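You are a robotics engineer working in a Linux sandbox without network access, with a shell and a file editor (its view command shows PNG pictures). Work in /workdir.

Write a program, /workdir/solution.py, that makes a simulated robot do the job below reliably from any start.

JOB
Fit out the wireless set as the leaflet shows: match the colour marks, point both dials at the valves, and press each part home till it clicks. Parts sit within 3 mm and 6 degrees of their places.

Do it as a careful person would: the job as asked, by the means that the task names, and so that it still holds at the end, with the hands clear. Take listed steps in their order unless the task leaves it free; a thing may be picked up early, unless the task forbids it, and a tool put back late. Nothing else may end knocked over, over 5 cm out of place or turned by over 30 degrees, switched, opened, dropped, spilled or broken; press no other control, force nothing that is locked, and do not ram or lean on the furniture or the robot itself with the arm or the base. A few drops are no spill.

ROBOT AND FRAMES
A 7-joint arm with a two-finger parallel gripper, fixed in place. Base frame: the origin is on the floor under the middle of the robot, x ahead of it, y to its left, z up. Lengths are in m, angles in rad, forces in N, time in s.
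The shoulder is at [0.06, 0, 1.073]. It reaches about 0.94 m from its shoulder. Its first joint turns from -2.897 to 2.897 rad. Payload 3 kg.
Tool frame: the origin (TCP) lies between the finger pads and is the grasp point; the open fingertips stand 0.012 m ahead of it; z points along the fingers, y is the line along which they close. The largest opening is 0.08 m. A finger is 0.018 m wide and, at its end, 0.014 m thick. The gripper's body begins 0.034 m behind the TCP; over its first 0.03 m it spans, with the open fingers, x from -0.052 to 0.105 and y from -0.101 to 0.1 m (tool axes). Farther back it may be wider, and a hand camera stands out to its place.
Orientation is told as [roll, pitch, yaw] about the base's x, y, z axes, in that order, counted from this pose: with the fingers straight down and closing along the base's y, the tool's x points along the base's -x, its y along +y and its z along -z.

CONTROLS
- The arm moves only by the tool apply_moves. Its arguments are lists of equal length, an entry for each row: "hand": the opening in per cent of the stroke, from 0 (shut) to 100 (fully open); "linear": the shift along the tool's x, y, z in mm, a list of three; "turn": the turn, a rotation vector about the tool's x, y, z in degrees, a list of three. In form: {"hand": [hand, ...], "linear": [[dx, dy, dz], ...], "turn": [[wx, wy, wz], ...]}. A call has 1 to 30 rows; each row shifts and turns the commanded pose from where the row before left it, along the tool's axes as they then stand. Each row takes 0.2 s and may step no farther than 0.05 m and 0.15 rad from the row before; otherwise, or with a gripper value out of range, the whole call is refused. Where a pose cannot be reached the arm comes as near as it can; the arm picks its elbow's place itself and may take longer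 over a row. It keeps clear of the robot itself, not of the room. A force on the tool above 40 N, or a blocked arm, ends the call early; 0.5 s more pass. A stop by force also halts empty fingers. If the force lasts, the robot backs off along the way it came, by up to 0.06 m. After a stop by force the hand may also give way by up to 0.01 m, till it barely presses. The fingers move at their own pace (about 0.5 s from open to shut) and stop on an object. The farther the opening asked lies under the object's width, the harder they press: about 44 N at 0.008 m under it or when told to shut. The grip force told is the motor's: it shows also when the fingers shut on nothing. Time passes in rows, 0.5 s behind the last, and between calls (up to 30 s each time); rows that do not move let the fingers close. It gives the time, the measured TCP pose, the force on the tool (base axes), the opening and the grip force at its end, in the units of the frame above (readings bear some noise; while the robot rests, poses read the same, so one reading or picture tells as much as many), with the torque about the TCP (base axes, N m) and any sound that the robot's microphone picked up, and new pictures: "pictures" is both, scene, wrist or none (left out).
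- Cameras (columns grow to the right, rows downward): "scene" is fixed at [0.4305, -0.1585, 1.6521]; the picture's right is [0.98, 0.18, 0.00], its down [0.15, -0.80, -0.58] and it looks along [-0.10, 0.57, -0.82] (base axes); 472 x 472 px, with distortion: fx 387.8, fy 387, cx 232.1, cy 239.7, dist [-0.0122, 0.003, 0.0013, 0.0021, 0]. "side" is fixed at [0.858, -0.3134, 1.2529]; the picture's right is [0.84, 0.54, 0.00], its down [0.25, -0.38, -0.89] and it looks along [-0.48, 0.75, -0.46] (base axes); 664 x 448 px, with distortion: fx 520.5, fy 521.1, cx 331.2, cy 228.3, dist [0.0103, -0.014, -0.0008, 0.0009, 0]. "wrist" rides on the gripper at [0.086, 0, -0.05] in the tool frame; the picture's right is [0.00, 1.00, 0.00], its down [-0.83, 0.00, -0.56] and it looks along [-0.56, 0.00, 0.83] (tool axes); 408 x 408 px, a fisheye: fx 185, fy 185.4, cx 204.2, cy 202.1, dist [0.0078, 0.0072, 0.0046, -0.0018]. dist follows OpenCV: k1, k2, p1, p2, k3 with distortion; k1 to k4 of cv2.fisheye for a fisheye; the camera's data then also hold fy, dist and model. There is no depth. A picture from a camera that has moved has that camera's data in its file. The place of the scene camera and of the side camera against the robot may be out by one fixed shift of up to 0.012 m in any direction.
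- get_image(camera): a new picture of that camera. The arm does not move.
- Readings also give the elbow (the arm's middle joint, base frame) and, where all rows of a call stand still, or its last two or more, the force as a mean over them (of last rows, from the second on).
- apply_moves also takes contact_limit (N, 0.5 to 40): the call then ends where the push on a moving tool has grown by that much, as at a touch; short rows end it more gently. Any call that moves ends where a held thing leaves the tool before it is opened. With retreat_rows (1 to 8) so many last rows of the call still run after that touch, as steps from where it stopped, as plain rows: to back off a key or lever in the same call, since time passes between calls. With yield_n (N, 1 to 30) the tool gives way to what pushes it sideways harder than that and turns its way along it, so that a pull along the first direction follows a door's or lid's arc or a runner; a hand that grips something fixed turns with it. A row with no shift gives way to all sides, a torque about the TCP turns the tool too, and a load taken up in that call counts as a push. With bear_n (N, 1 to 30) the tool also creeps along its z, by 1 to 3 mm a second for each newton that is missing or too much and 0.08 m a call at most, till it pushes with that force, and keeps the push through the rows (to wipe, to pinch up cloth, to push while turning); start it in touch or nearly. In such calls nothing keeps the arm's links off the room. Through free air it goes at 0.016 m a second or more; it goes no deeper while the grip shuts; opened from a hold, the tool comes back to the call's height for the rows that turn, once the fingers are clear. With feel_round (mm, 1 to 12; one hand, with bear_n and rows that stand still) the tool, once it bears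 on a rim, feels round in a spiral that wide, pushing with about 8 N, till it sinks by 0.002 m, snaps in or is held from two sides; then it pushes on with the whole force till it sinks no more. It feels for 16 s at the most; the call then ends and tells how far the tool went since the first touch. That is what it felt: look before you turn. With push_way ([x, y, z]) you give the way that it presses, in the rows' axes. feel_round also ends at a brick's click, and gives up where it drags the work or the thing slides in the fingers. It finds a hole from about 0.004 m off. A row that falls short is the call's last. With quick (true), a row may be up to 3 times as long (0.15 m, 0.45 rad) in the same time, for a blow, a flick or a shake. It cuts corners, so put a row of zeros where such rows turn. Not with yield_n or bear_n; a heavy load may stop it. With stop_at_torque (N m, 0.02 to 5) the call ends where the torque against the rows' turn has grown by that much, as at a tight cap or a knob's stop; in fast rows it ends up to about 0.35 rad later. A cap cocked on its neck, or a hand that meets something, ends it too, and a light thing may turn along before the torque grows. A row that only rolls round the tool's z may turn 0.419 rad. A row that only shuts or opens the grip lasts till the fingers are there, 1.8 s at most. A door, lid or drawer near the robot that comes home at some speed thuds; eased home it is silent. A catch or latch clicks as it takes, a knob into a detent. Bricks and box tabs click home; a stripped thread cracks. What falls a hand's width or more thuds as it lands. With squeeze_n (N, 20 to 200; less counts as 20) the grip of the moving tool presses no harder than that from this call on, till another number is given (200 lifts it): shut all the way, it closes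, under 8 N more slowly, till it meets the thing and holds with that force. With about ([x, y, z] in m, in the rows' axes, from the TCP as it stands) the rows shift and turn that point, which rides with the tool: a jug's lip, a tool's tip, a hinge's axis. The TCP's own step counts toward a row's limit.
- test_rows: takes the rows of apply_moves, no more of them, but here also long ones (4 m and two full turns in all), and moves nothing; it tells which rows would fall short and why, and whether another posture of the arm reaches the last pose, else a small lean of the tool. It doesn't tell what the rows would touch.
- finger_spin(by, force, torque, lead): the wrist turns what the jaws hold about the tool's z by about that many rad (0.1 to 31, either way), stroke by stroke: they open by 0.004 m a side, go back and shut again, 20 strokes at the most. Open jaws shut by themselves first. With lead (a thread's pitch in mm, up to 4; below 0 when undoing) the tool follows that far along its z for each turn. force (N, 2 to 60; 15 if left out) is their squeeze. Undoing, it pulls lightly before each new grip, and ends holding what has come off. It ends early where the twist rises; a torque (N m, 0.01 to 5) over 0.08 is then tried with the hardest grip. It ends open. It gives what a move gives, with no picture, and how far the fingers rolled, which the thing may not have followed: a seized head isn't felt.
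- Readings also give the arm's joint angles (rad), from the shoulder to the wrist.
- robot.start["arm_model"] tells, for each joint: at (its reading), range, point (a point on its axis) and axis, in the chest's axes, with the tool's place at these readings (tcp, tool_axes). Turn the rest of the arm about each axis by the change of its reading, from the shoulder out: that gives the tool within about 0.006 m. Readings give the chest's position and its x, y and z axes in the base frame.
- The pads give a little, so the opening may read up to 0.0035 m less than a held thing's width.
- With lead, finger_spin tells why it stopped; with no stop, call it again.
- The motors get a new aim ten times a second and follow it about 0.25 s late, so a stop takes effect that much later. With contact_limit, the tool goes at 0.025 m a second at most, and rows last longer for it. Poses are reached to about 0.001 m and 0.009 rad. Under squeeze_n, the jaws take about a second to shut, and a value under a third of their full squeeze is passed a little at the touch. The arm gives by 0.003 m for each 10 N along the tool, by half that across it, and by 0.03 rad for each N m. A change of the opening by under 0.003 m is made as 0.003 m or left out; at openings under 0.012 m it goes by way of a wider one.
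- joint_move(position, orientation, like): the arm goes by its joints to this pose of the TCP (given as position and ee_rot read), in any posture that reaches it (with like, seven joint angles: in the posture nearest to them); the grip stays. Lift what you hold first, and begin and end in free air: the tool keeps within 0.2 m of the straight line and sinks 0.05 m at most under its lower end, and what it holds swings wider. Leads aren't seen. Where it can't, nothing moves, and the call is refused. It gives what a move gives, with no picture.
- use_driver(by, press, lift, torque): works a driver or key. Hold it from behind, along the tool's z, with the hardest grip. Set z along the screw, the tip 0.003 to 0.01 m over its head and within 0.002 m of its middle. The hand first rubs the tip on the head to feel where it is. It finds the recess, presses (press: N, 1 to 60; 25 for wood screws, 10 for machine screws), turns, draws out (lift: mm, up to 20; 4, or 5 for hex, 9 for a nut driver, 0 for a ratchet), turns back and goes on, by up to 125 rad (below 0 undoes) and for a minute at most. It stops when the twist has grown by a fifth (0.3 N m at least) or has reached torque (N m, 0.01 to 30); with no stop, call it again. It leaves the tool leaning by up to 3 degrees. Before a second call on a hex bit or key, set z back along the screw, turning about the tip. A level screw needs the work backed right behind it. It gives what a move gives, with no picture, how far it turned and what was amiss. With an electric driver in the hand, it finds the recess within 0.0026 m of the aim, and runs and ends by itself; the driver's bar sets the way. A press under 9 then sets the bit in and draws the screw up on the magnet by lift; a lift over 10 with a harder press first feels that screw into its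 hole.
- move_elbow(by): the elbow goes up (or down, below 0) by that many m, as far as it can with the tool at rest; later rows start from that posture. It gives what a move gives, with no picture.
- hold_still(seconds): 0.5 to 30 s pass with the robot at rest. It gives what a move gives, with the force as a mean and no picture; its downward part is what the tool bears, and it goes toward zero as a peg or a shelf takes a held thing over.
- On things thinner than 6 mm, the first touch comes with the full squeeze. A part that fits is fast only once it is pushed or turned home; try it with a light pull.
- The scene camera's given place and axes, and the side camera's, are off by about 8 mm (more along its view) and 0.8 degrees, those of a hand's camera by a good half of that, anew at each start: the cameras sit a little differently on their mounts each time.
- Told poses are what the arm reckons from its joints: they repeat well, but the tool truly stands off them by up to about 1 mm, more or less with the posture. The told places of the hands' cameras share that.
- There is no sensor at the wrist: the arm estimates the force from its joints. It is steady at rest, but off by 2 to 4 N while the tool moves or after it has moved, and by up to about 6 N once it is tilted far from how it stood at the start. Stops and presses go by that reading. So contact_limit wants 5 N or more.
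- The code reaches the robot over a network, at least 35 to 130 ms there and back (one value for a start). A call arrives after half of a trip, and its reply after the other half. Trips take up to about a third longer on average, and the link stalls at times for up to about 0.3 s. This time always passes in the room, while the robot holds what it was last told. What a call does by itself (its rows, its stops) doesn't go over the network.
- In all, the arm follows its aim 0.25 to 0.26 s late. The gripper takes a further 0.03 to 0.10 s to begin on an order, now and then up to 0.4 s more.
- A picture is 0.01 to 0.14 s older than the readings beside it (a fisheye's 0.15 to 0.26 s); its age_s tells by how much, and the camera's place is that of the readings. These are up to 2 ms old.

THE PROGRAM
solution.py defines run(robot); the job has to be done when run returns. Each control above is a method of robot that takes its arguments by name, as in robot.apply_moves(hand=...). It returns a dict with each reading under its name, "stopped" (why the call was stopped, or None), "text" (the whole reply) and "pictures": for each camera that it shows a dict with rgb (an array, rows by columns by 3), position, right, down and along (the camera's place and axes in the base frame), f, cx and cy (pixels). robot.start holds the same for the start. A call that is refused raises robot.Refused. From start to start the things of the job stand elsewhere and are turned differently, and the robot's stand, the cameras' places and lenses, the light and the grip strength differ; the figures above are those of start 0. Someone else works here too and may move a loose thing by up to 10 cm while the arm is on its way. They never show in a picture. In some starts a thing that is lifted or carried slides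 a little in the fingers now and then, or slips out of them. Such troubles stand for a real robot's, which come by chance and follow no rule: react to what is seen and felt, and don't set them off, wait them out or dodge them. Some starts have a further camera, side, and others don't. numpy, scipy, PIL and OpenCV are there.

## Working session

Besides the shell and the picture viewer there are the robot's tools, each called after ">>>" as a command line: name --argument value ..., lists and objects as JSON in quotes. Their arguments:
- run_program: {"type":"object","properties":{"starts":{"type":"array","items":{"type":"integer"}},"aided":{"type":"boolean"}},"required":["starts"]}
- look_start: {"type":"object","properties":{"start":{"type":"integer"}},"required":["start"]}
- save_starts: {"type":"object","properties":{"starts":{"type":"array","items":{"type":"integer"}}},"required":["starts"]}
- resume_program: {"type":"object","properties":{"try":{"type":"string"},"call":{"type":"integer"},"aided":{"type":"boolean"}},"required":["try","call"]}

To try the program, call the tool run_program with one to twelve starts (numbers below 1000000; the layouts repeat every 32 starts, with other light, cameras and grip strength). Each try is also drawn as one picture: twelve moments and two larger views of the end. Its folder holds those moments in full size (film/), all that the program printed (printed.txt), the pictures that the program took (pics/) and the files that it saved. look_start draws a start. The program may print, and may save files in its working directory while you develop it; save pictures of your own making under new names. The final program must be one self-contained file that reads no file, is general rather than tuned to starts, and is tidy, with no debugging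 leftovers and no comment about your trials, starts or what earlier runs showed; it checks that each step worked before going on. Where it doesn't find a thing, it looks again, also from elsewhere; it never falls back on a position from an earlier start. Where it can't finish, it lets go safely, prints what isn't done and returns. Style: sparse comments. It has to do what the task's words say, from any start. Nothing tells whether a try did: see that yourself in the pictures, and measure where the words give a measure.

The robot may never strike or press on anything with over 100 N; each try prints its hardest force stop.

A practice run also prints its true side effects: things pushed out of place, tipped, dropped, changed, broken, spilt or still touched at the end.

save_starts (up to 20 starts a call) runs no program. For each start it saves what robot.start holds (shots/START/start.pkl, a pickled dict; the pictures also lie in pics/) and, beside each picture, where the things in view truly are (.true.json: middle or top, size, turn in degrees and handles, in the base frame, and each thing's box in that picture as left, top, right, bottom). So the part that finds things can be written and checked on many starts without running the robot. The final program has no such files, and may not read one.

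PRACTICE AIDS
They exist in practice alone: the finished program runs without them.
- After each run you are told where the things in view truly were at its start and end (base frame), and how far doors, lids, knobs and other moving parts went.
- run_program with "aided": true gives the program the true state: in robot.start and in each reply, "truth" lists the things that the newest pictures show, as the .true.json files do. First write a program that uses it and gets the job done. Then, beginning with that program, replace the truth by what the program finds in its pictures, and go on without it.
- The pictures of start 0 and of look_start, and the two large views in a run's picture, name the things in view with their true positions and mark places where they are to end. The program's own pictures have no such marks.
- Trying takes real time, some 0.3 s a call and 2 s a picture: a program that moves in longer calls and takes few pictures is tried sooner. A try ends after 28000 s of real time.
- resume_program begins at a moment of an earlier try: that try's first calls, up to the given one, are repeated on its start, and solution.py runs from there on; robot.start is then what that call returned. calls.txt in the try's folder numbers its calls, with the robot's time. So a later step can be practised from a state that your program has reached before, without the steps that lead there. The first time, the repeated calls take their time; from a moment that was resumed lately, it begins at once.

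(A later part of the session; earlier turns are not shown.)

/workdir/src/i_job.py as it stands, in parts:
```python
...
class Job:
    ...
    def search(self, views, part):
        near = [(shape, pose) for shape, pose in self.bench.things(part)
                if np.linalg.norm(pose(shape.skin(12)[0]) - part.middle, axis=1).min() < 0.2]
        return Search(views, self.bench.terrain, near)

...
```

View /workdir/runs/021_start19/film.png

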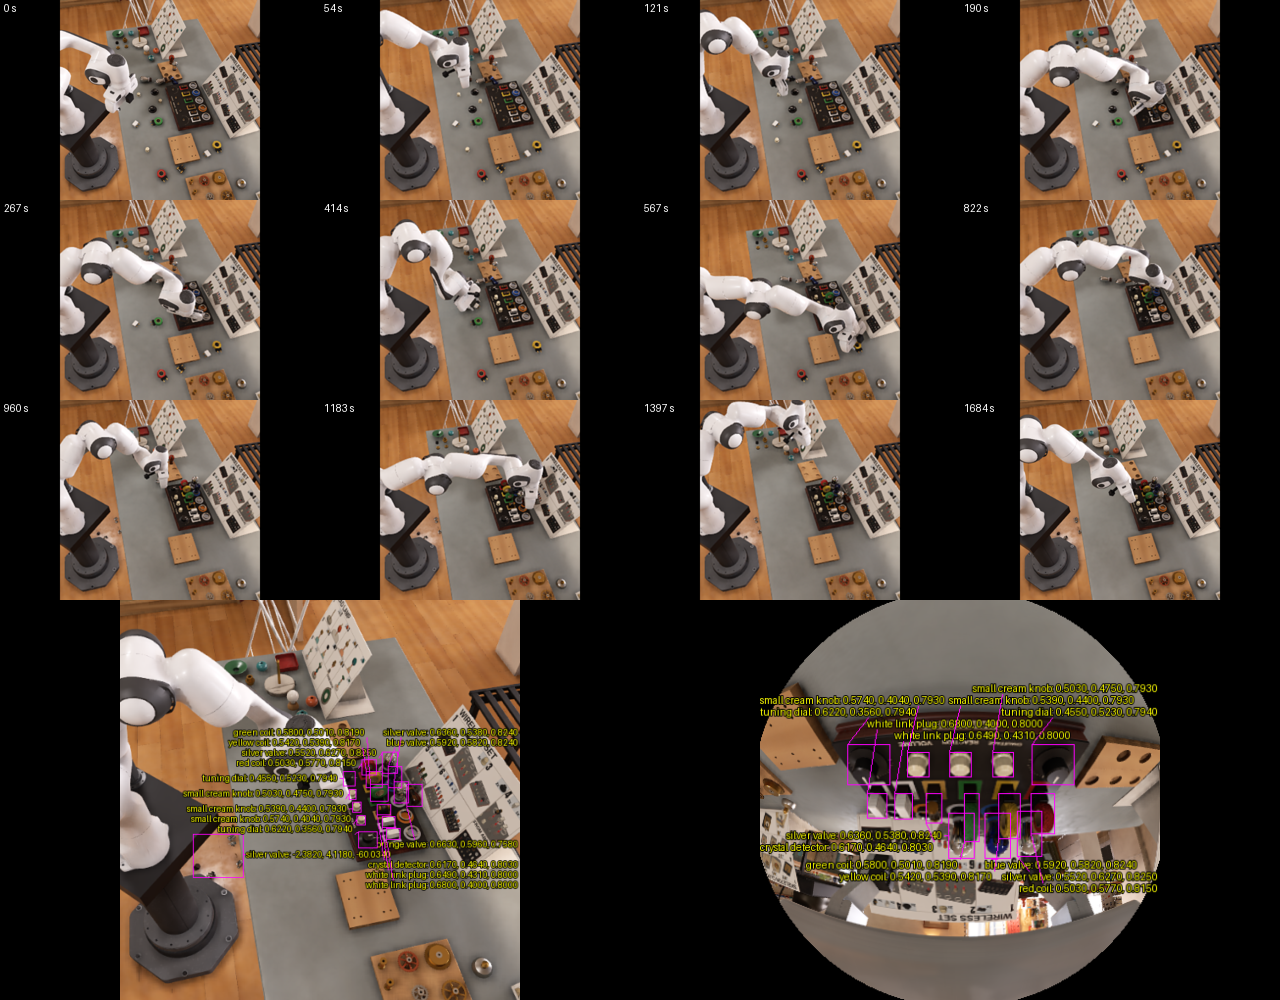

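```bash
cd /workdir; cat > st.py <<'E'
import re,glob,sys,collections
import numpy as np
R=collections.defaultdict(list)
num=lambda s:[float(x) for x in re.findall(r'-?\d+\.?\d*',s)]
for f in sorted(sum((glob.glob(f'runs/{a}_*/log.txt') for a in sys.argv[1:]),[])):
    cur=None; s=f.split('/')[1]
    for l in open(f):
        w=l.split()
        if len(w)<3: continue
        if w[2]=='align':
            k=w[3]; k='valve' if k in('silver','blue','orange') else 'coil' if k in('red','yellow','green') else k
            m=re.search(r'fit ERR \[(.*?)\]',l); cur=dict(s=s,n=w[0],k=k,F=0,ez=num(m.group(1))[2] if m else np.nan,felt=None,tip=0,click=0); R[k].append(cur)
        elif cur and w[2]=='try': cur['h']=float(w[3]) if w[3][0]!='[' else np.nan
        elif cur and w[2]=='felt': cur['felt']=l.split('felt')[1].strip()
        elif cur and w[2]=='press': cur['F']=max(cur['F'],num(l.split('press')[1])[3])
        elif cur and w[2]=='pressed': cur['tip']=w[3]
        elif cur and 'snap' in l: cur['click']=1
for k,v in R.items():
    print(k,len(v),'F',np.percentile([c['F'] for c in v],[0,10,50,90,100]).round(),'h',np.nanpercentile([c.get('h',np.nan) for c in v],[0,10,50,90,100]).round(1),'tip',sum(c['tip']!=0 for c in v))
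    for c in v:
        if c['felt'] or not c['click']: print('    ',c['s'],c['n'],'h',c.get('h'),'ez',c['ez'],'felt',c['felt'],'F',c['F'],'tip',c['tip'],'click',c['click'])
if 'valve' in R: print(sorted((c['ez'],c.get('h')) for c in R['valve'] if c['ez']==c['ez']))
E
python3 st.py 021; grep -c "" /dev/null; grep -hE "missed|TROUBLE|NOSOCKET|refused|passed its|blocked" runs/021_*/log.txt | cut -c1-150 | grep -v "no way"
```

```text
knob 36 F [18. 21. 23. 27. 32.] h [2.4 2.5 2.9 3.5 4.1] tip 3
dial 24 F [18. 19. 24. 26. 28.] h [2.8 2.8 3.2 3.6 3.9] tip 1
detector 11 F [ 0.  0. 15. 22. 23.] h [ 5.6  5.8  6.2 12.9 13. ] tip 0
     021_start0 187 h 12.16 ez 0.8 felt [ 1.6 -0.3  0.2] [0.6 0.9 1.2] F 0 tip 0 click 1
     021_start1 197 h 12.97 ez 0.5 felt [1.1 0.2 1.1] [1.  1.2 3.4] F 0 tip 0 click 1
     021_start26 202 h 12.22 ez 1.0 felt [ 1.6 -0.2  0.5] [-2.5  0.7  2.2] F 0 tip 0 click 1
     021_start28 190 h 12.89 ez 1.2 felt [-0.1  0.   0.8] [1.9 2.6 2.4] F 0 tip 0 click 1
     021_start6 219 h 12.28 ez 1.6 felt [ 1.2 -0.1  0.3] [ 1.1 -0.7  2. ] F 0 tip 0 click 1
link 22 F [19. 20. 25. 32. 34.] h [ 5.6  5.7  6.2  6.6 12.6] tip 6
     021_start0 208 h 11.71 ez 0.5 felt [ 3.4 -1.3  1.1] [0.  1.7 2.6] F 26.3 tip True click 1
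     021_start1 218 h 12.55 ez 0.9 felt [ 0.6 -0.4  2. ] [-0.5  1.   0.1] F 20.6 tip 0 click 1
coil 34 F [ 0. 19. 24. 32. 38.] h [ 5.1  5.7  6.2 12.1 13.2] tip 7
     021_start0 354 h 10.18 ez -0.9 felt [6.5 0.1 0.3] [-1.3  1.2  1.3] F 26.9 tip False click 0
     021_start0 401 h 11.14 ez -0.5 felt [-2.  -3.5  0.6] [1.1 2.7 1. ] F 34.3 tip True click 1
     021_start0 512 h 12.19 ez 0.9 felt [ 2.5 -1.4  1.6] [-1.3  2.3  2.8] F 24.7 tip 0 click 1
     021_start1 377 h 12.08 ez 1.3 felt [ 0.7 -0.2  1.5] [ 0.  -1.7  2.2] F 24.5 tip 0 click 1
     021_start19 458 h 13.25 ez 0.7 felt [-0.4 -3.6  1.3] [3.5 1.3 0.6] F 22.9 tip 0 click 1
     021_start24 478 h 11.96 ez -1.0 felt [-3.5 -1.4  1.6] [1.  1.4 1.2] F 32.1 tip True click 1
     021_start26 334 h 12.16 ez 0.9 felt [ 1.9  0.1 -0.2] [-0.6  2.3  1.7] F 0 tip 0 click 1
     021_start26 393 h 11.36 ez -0.4 felt [-1.   0.5 -1.1] [-3.4  0.4 -2.1] F 0 tip 0 click 1
     021_start28 419 h 12.13 ez 0.4 felt [ 0.6 -2.7  0.6] [2.  0.7 3.8] F 27.0 tip True click 1
     021_start5 401 h 11.76 ez 1.6 felt [ 0.8 -0.4  0.4] [-1.5  0.9  1. ] F 23.3 tip 0 click 1
valve 51 F [12. 14. 17. 20. 27.] h [ 5.6  7.9  8.7  9.8 11.4] tip 1
     021_start1 635 h 9.75 ez 2.8 felt [ 2.2 -5.8  6.1] [-1.5 -0.6  3.2] F 19.8 tip 0 click 1
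     021_start1 690 h 11.4 ez 2.0 felt [ 3.5 -4.4  5.1] [-1.1 -1.1  1.3] F 17.5 tip 0 click 1
     021_start19 737 h 9.88 ez 2.7 felt [-6.5  4.9  5.9] [-7.9 -0.6  8.9] F 27.4 tip False click 0
     021_start24 672 h 11.06 ez -0.2 felt [1.6 0.7 4.9] [-2.3  0.9  3.8] F 18.2 tip 0 click 1
     021_start5 561 h 10.79 ez 2.7 felt [-2.1  2.3  5.1] [-1.6  1.9  0.5] F 17.5 tip 0 click 1
     021_start5 595 h 9.59 ez 2.9 felt [-4.1  1.4  6.1] [0.1 1.4 0.8] F 16.1 tip 0 click 1
     021_start6 535 h 10.72 ez 4.6 felt [ 7.2 -6.2  6.3] [-1.8 -1.4  1.8] F 25.5 tip 0 click 0
[(-1.3, 5.56), (-0.7, 7.59), (-0.7, 8.42), (-0.4, 7.44), (-0.2, 8.7), (-0.2, 11.06), (-0.0, 8.06), (0.2, 8.59), (0.3, 7.43), (0.3, 9.04), (0.4, 8.66), (0.4, 8.71), (0.4, 8.71), (0.4, 9.06), (0.5, 8.7), (0.7, 8.1), (0.7, 8.38), (0.7, 9.48), (0.8, 8.86), (0.9, 8.82), (1.0, 6.8), (1.0, 8.62), (1.0, 9.02), (1.1, 8.54), (1.1, 8.59), (1.2, 8.37), (1.2, 8.76), (1.3, 8.02), (1.3, 8.31), (1.3, 8.74), (1.4, 8.28), (1.4, 8.37), (1.5, 7.92), (1.5, 8.96), (2.0, 11.4), (2.1, 8.82), (2.1, 9.01), (2.1, 9.2), (2.1, 9.42), (2.2, 9.24), (2.3, 8.0), (2.6, 9.39), (2.7, 8.72), (2.7, 9.88), (2.7, 10.79), (2.8, 7.99), (2.8, 8.67), (2.8, 9.75), (2.9, 9.59), (3.8, 9.1), (4.6, 10.72)]
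0
 398 1760 refused [ 0.7  0.7  0.   1.5  0.7  1.  -1.8] [ 0.8  0.8 -0.   1.2  0.9  1.4  1.3]
 423 1890   >> stopped in row 1: the force on the tool passed its limit at 41 N (the readings are from after the stop); the commanded pose is now the 
 461 2022 TROUBLE the held thing left the tool; the commanded pose is now the measured one
 659 2701   >> stopped in row 2: the force on the tool passed its limit at 40 N (the readings are from after the stop); the commanded pose is now the 
 292 1261 missed [-0.  -0.  -0.3] [-1.5  0.2  1.2]
 314 1346 refused [0.5 0.9 0.  1.2 1.  0.6 1.8] [ 0.5  0.8 -0.   1.2  0.7  1.4 -2. ]
 543 2162 missed [-0.1  0.3  0.3] [0.3 0.  0.5]
 565 2261 refused [ 1.1  1.   0.1  0.9  0.7  1.1 -1.5] [ 0.8  0.6  0.   1.6 -1.   0.5 -1.8]
 185  861   >> stopped in row 10: the force on the tool passed its limit at 40 N (the readings are from after the stop); the commanded pose is now the
 365 1467 missed [0.2 1.1 0. ] [2.1 0.4 0.3]
 565 2155 TROUBLE the silver slipped out of the hand
 645 2441 TROUBLE the silver slipped out of the hand
 763 2822   >> stopped in row 2: the force on the tool passed its limit at 40 N (the readings are from after the stop); the commanded pose is now the 
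 774 2851 TROUBLE lost sight of a orange
1049 3587 TROUBLE lost sight of a silver
 611 2248 TROUBLE the blue slipped out of the hand
 662 2409 missed [-0.2 -0.5 -0.2] [-1.8 -2.7  0.3]
 342 1514 refused [ 0.4  1.  -0.   1.1  0.6  0.9 -1.3] [ 0.8  0.9 -0.   1.2  1.2  1.2  0.9]
 589 2369 missed [ 0.1 -0.1 -0.3] [-0.4 -0.2  2.7]
 190  886 missed [ 0.1 -0.1  0.2] [-0.4  0.4  2.4]
 207  940 missed [ 0.1 -0.  -0.3] [0.7 1.5 1.5]
 224  990 missed [-0.2  0.3  0. ] [0.5 0.5 2.9]
 621 2441 missed [-0.  -0.2  0.2] [-1.7  0.3  2.4]
 358 1537 refused [ 0.   0.6  0.   1.7  0.7  1.1 -2.1] [ 0.8  1.  -0.   1.   1.   1.3  1.2]
 207  937 refused [ 0.3  0.4  0.1  2.2  1.4  0.3 -1.9] [ 0.6  1.1 -0.   0.9  1.   1.4  1.1]
 362 1547 refused [ 1.1  0.6  0.1  1.6  0.   1.5 -3. ] [ 0.8  1.  -0.   1.   1.   1.3  1.2]
 256 1144 refused [-0.4  0.9 -0.   1.3  1.   0.6  1.7] [ 0.1  0.2 -0.   2.5 -1.5  0.5 -0.8]
 236 1028 refused [-0.8 -0.  -0.   2.8  1.7  0.6  0.5] [-0.1  0.6 -0.   1.7  0.9  1.1 -2.2]
 478 1774 refused [0.6 0.7 0.  1.3 0.6 1.  1.6] [ 0.2  0.5  0.   1.7 -0.7  0.7 -1.7]
 531 2020 refused [0.5 0.5 0.  1.8 0.7 0.7 1.7] [ 0.3  0.6  0.   1.5 -0.6  0.9 -1.6]
 543 2112 NOSOCKET
```

```bash
cd /workdir; sq(){ sed 's/; the commanded pose is now the measured one//; s/  */ /g; s/\[ /[/g' | cut -c1-190; }; for s in 24 10 25 2 22 26 28 19 0 1 5 6; do grep -B3 -A1 "missed" runs/021_start$s/log.txt | sed "s/^/$s:/" | sq; done
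```

```text
24: 182 856 PLAN stage detector [323. 82. 8.] -> [1. -197.] c6.4 (az-113 ln30 cam+30) (az105 ln30 cam+30)
24: 186 872 recheck detector 0.78 0.78 moved [0.3 0. -0. ] 0.72 ERR [0.6 -0.7 -1. ] tilt 90/89
24: 190 886 gripped 33.3 41.21 [0.1 -0.1 0.2] [-0.4 0.4 2.4]
24: 190 886 missed [0.1 -0.1 0.2] [-0.4 0.4 2.4]
24: 200 916 inspect detector 0.69 0.86 moved [3.4 -0. 0. ] 16.38 ERR [0.4 -0.5 -0.9] tilt 90/89
24: 200 918 PLAN stage detector [325. 84. 8.] -> [117. -197.] c10.5 (az-131 ln40 cam+40) (az120 ln40 cam+40)
24: 204 932 recheck detector 0.82 0.82 moved [0.2 -0.2 -0. ] 0.14 ERR [0.7 -0.7 -1. ] tilt 90/89
24: 207 940 gripped 33.6 39.92 [0.1 -0. -0.3] [0.7 1.5 1.5]
24: 207 940 missed [0.1 -0. -0.3] [0.7 1.5 1.5]
24: 217 962 inspect detector 0.67 0.85 moved [1.4 0.2 0. ] 13.49 ERR [0.8 -1.3 -0.9] tilt 90/89
24: 217 964 PLAN stage detector [326. 86. 8.] -> [117. -197.] c13.2 (az-144 ln30 cam+30) (az120 ln30 cam+30)
24: 221 980 recheck detector 0.87 0.87 moved [0. -0.1 -0. ] 0.15 ERR [0.8 -1.4 -0.9] tilt 90/89
24: 224 990 gripped 33.3 40.23 [-0.2 0.3 0. ] [0.5 0.5 2.9]
24: 224 990 missed [-0.2 0.3 0. ] [0.5 0.5 2.9]
24: 234 1014 inspect detector 0.67 0.83 moved [3. -2.2 -0.7] 13.82 ERR [-0.2 -0.7 -2.4] tilt 82/89
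24:--
24: 611 2408 PLAN stage orange [-341. 92. 19.] -> [131. -200.] c6.9 (az-41 ln40 cam-40) (az-45 ln40 cam-40)
24: 618 2436 recheck orange 0.69 0.69 moved [0.2 0.5 0.1] 1.2 ERR [2.8 -0.7 -1.2] tilt 84/84
24: 621 2441 gripped 38.1 45.52 [-0. -0.2 0.2] [-1.7 0.3 2.4]
24: 621 2441 missed [-0. -0.2 0.2] [-1.7 0.3 2.4]
24: 623 2445 travel 5 12
2: 652 2381 PLAN stage blue [-222. 12. 20.] -> [107. -224.] c6.6 (az-22 ln0 cam-0) (az165 ln0 cam+0)
2: 657 2400 recheck blue 0.75 0.75 moved [0.4 0.2 0.1] 0.88 ERR [-0.2 0.1 -0.2] tilt 84/84
2: 662 2409 gripped 38.0 49.55 [-0.2 -0.5 -0.2] [-1.8 -2.7 0.3]
2: 662 2409 missed [-0.2 -0.5 -0.2] [-1.8 -2.7 0.3]
2: 672 2428 inspect blue 0.73 0.86 moved [-1.7 -0.7 -0.2] 15.22 ERR [-1.6 -0.1 -0.4] tilt 84/84
22: 582 2348 travel 5 12
22: 586 2360 recheck silver 0.71 0.71 moved [-0.1 0.7 0.2] 0.69 ERR [1.9 -0.4 0. ] tilt 85/84
22: 589 2369 gripped 37.4 44.16 [0.1 -0.1 -0.3] [-0.4 -0.2 2.7]
22: 589 2369 missed [0.1 -0.1 -0.3] [-0.4 -0.2 2.7]
22: 591 2375 travel 5 12
19: 354 1442 travel 5 12
19: 360 1459 recheck yellow 0.8 0.8 moved [-0.7 0.4 0.1] 1.15 ERR [-0.6 -1.2 -0.1] tilt 90/90
19: 365 1467 gripped 44.5 51.18 [0.2 1.1 0. ] [2.1 0.4 0.3]
19: 365 1467 missed [0.2 1.1 0. ] [2.1 0.4 0.3]
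19: 375 1486 inspect yellow 0.7 0.8 moved [1.8 -1.3 0. ] 7.3 ERR [0.2 -0.4 -0.1] tilt 90/90
1: 284 1216 PLAN stage link [249. 132. 8.] -> [-316. -345.] c10.1 (az-66 ln40 cam+40) (az-105 ln40 cam+40)
1: 289 1251 recheck link 1.0 1.0 moved [0.1 -0.1 -0. ] 0.09 ERR [0.6 0.8 0.8] tilt 90/90
1: 292 1261 gripped 33.0 39.67 [-0. -0. -0.3] [-1.5 0.2 1.2]
1: 292 1261 missed [-0. -0. -0.3] [-1.5 0.2 1.2]
1: 302 1295 inspect link 0.78 0.94 moved [2.8 4.3 0. ] 16.2 ERR [0.1 1.7 0.8] tilt 90/90
1:--
1: 533 2120 PLAN stage orange [-331. 18. 20.] -> [-8. -210.] c7.5 (az-14 ln30 cam+30) (az-150 ln30 cam+30)
1: 538 2152 recheck orange 0.83 0.83 moved [0.1 -0.3 0. ] 0.18 ERR [0.2 -0.1 1. ] tilt 84/84
1: 543 2162 gripped 38.2 49.6 [-0.1 0.3 0.3] [0.3 0. 0.5]
1: 543 2162 missed [-0.1 0.3 0.3] [0.3 0. 0.5]
1: 554 2196 inspect orange 0.78 0.86 moved [-0.7 3.5 -0.1] 15.98 ERR [-0.2 -0.6 1. ] tilt 84/84
```

```bash
cd /workdir; sq(){ sed 's/; the commanded pose is now the measured one//; s/  */ /g; s/\[ /[/g' | cut -c1-190; }; awk '$1>335 && $1<470' runs/021_start0/log.txt | sq; awk '$1>645 && $1<668' runs/021_start0/log.txt | sq; awk '$1>170 && $1<196' runs/021_start19/log.txt | sq
```

```text
 340 1509 inspect yellow 0.72 0.8 moved [-0.8 0.7 0.4] 0.32 ERR [-0.6 1.3 0.6] tilt 90/90
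 340 1509 PLAN fit yellow [124. -198. 8.] -> [-68. 5.] c1.6 (az-15 ln35 cam-35) (az-0 ln55 cam+55)
 344 1522 recheck yellow 0.91 0.91 moved [-0.6 0.2 0.3] 0.1 ERR [-1.2 1.4 0.9] tilt 90/90
 349 1532 gripped 45.1 46.0 [-0.6 0.8 0.6] [-0.9 1. 1.9]
 354 1558 align yellow 0.84 d [1. -0.1 1.3] [0.1 0. -0. ] set 0.8 [-0.2 0.5 0. ] model ERR [0.6 -0.3 -1. ] tilt 0/1 fit ERR [-0.6 0.8 -0.9] tilt 0/1
 356 1566 try 10.18 [-2.4 2.6 7.4]
 357 1625 >> stopped in row 1: it sank and bears again, or is held from two sides [] [-1.3 1.2 1.3] w 44.2
 357 1625 felt [6.5 0.1 0.3] [-1.3 1.2 1.3]
 358 1629 press 3.68 [-3.2 -0.9 10.5] [0.8 -0.2 4.9]
 359 1632 press 3.38 [-2.9 -2.5 19.9] [2. 0.2 9.6]
 360 1635 press 3.18 [-3.4 -4.2 25.1] [3.2 0.5 12.6]
 361 1638 press 2.98 [0. 0.2 26.9] [4. 1.1 13.9]
 372 1663 press -4.54 [-0.8 -1.2 1.1] [0.3 0.4 0.5]
 373 1664 pressed False [-0.1 -0.1 -7.6]
 381 1685 inspect yellow 0.47 0.8 moved [38.2 -43.5 -26.2] 86.06 ERR [-0.5 0.6 0.6] tilt 86/90
 381 1689 PLAN fit yellow [-11. 1. 63.] -> [-68. 5.] c5.2 (az-9 ln35 cam-35) (az10 ln51 cam+49)
 387 1718 inspect yellow 0.48 0.8 moved [0.3 0.1 0.1] 0.44 ERR [-0.2 0.7 0.8] tilt 86/90
 387 1723 PLAN fit yellow [-11. 1. 63.] -> [-68. 5.] c5.2 (az-9 ln35 cam-35) (az10 ln51 cam+49)
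 392 1744 recheck yellow 0.65 0.65 moved [-0.4 -0.3 0.1] 0.38 ERR [-0.6 0.3 0.9] tilt 86/90
 395 1753 gripped 44.0 46.0 [-0.1 -0.1 -0.1] [0.2 0.9 1.6]
 398 1760 refused [0.7 0.7 0. 1.5 0.7 1. -1.8] [0.8 0.8 -0. 1.2 0.9 1.4 1.3]
 401 1783 align yellow 0.5 d [1.5 0. 2.2] [-0.2 0. 0.1] set 0.79 [-0.3 0.1 -0.1] model ERR [0.3 -0.3 -0.3] tilt 0/4 fit ERR [-1.5 1.6 -0.5] tilt 0/4
 403 1793 try 11.14 [-2.4 -1.8 14. ]
 404 1830 >> stopped in row 1: it sank and bears again, or is held from two sides [] [1.1 2.7 1. ] w 43.7
 404 1830 felt [-2. -3.5 0.6] [1.1 2.7 1. ]
 405 1835 press 3.84 [-1.9 -2.8 12.1] [0.1 -0.5 4.7]
 406 1840 press 3.44 [-4. -3.2 20.9] [1.1 0.2 9.3]
 407 1844 press 3.44 [-1.3 -2.3 25.7] [2.1 0.8 12.1]
 417 1869 >> stopped in row 1: the force on the tool changed by as much as was asked; the commanded pose now lies on the row's line, as far along as the tool got [] [-0.5 0.7 1.3] w 0.0
 418 1873 press 3.69 [-0.9 0.8 8.5] [0.7 0.5 4.9]
 419 1877 press 3.69 [0.3 0.6 15.4] [1.3 1.5 9.9]
 420 1881 press 3.39 [-0.3 -0.6 23.5] [2.2 2.3 14.6]
 421 1884 press 3.39 [-1.5 -3.8 31.5] [2.5 2.6 19.6]
 422 1887 press 3.39 [-2.3 -3.2 34.3] [2.8 3.5 22.1]
 423 1890 >> stopped in row 1: the force on the tool passed its limit at 41 N (the readings are from after the stop) ['heard: snap'] [0.3 -1.4 2.3] w 0.0
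 423 1890 press 2.69 [0.3 -1.4 2.3] [0. 0. 0.]
 424 1892 pressed True [1.4 1.6 -0.3]
 425 1899 PLAN stage green [228. 67. 8.] -> [-72. -204.] c5.6 (az-28 ln10 cam+10) (az75 ln10 cam+10)
 431 1922 recheck green 0.9 0.9 moved [0.3 0.2 0.1] 0.22 ERR [0. 0.8 0.4] tilt 90/90
 436 1934 gripped 47.6 49.69 [-0.4 -0.4 -0.9] [-0.6 0.3 0.6]
 441 1963 put [-0.1 -0. 1.1] [-0.8 0.5 1.5]
 443 1967 PLAN fit green [-72. -204. 8.] -> [-14. 5.] c1.6 (az-120 ln52 cam+52) (az-0 ln38 cam-38)
 451 1985 inspect green 0.73 0.87 moved [-0.5 0.3 0.2] 0.58 ERR [-0.7 0.5 0.4] tilt 90/90
 451 1985 PLAN fit green [-73. -204. 8.] -> [-14. 5.] c1.6 (az-120 ln52 cam+52) (az-0 ln38 cam-38)
 455 2001 recheck green 0.9 0.9 moved [0.1 -0.3 0.1] 0.05 ERR [-0.6 0.2 0.6] tilt 90/90
 458 2011 gripped 48.7 50.0 [0.4 -0.1 0. ] [-4. -1.9 -3.3]
 461 2022 >> the held thing left the tool ['heard: thud'] [-3.6 -1.5 -2.4] w 0.0
 461 2022 TROUBLE the held thing left the tool
 648 2666 gripped 37.8 40.0 [0. 0.1 0.3] [-0.7 0.9 0.8]
 653 2681 align silver 0.77 d [0.2 3. 0.3] [-2.2 -0. 0.3] set 0.81 [-0.2 0.5 -0.1] model ERR [1. 1.5 1.6] tilt 0/3 fit ERR [-0.3 1.7 1.2] tilt 2/3
 655 2690 try 8.37 [-2. -1.1 5. ]
 656 2693 press 9.17 [-1. -1.5 6. ] [0.8 0.4 4.7]
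 657 2695 press 8.27 [-2.8 -3.3 12.8] [1. 1. 8.8]
 658 2698 press 6.97 [-3. -3. 18.3] [1.6 1.6 12.5]
 659 2701 >> stopped in row 2: the force on the tool passed its limit at 40 N (the readings are from after the stop) ['heard: snap'] [-2.1 -1.2 1.1] w 37.8
 659 2701 press 3.57 [-2.1 -1.2 1.1] [0. 0. 0.]
 662 2709 PLAN fit orange [-356. -86. 68.] -> [62. 71.] c0.0 (az-17 ln20 cam-20) (az-45 ln20 cam-20)
 667 2719 recheck orange 0.79 0.79 moved [0.3 -0.7 -0.1] 0.24 ERR [-0.3 0.1 3.3] tilt 0/0
 171 805 press 4.02 [-2.1 0.1 6.1] [0.3 0.4 2.5]
 172 808 press 3.82 [-3.6 -0.8 13.4] [0.8 0.4 7.3]
 173 813 >> None ['heard: snap'] [-5.8 -4.1 21.2] w 30.7
 173 813 press 2.72 [-5.8 -4.1 21.2] [1.1 0.5 11.2]
 176 827 PLAN drag detector [389. -163. 8.] -> [375. -221.] c6.4 (az24 ln0 cam-0) (az24 ln0 cam-0)
 181 851 recheck detector 0.92 0.92 moved [-0.2 1.1 0. ] 1.57 ERR [-1. -0.4 0.1] tilt 90/89
 183 855 >> stopped in row 1: the force on the tool changed by as much as was asked; the commanded pose now lies on the row's line, as far along as the tool got [] [0.4 -0.5 -0.1] w 0.0
 184 856 drag -1.93 [0.5 0. 4.2]
 185 861 >> stopped in row 10: the force on the tool passed its limit at 40 N (the readings are from after the stop) [] [1.8 0.8 0.4] w 0.0
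 185 861 dragged [16.2 9.3 1. ] [1.8 0.8 0.4]
 194 878 inspect detector 0.62 0.82 moved [2.4 -0.6 -0.1] 3.48 ERR [-0.8 -1.3 0.1] tilt 90/89
 194 880 PLAN stage detector [381. -201. 8.] -> [281. -273.] c6.1 (az-64 ln30 cam-30) (az-30 ln30 cam-30)
```

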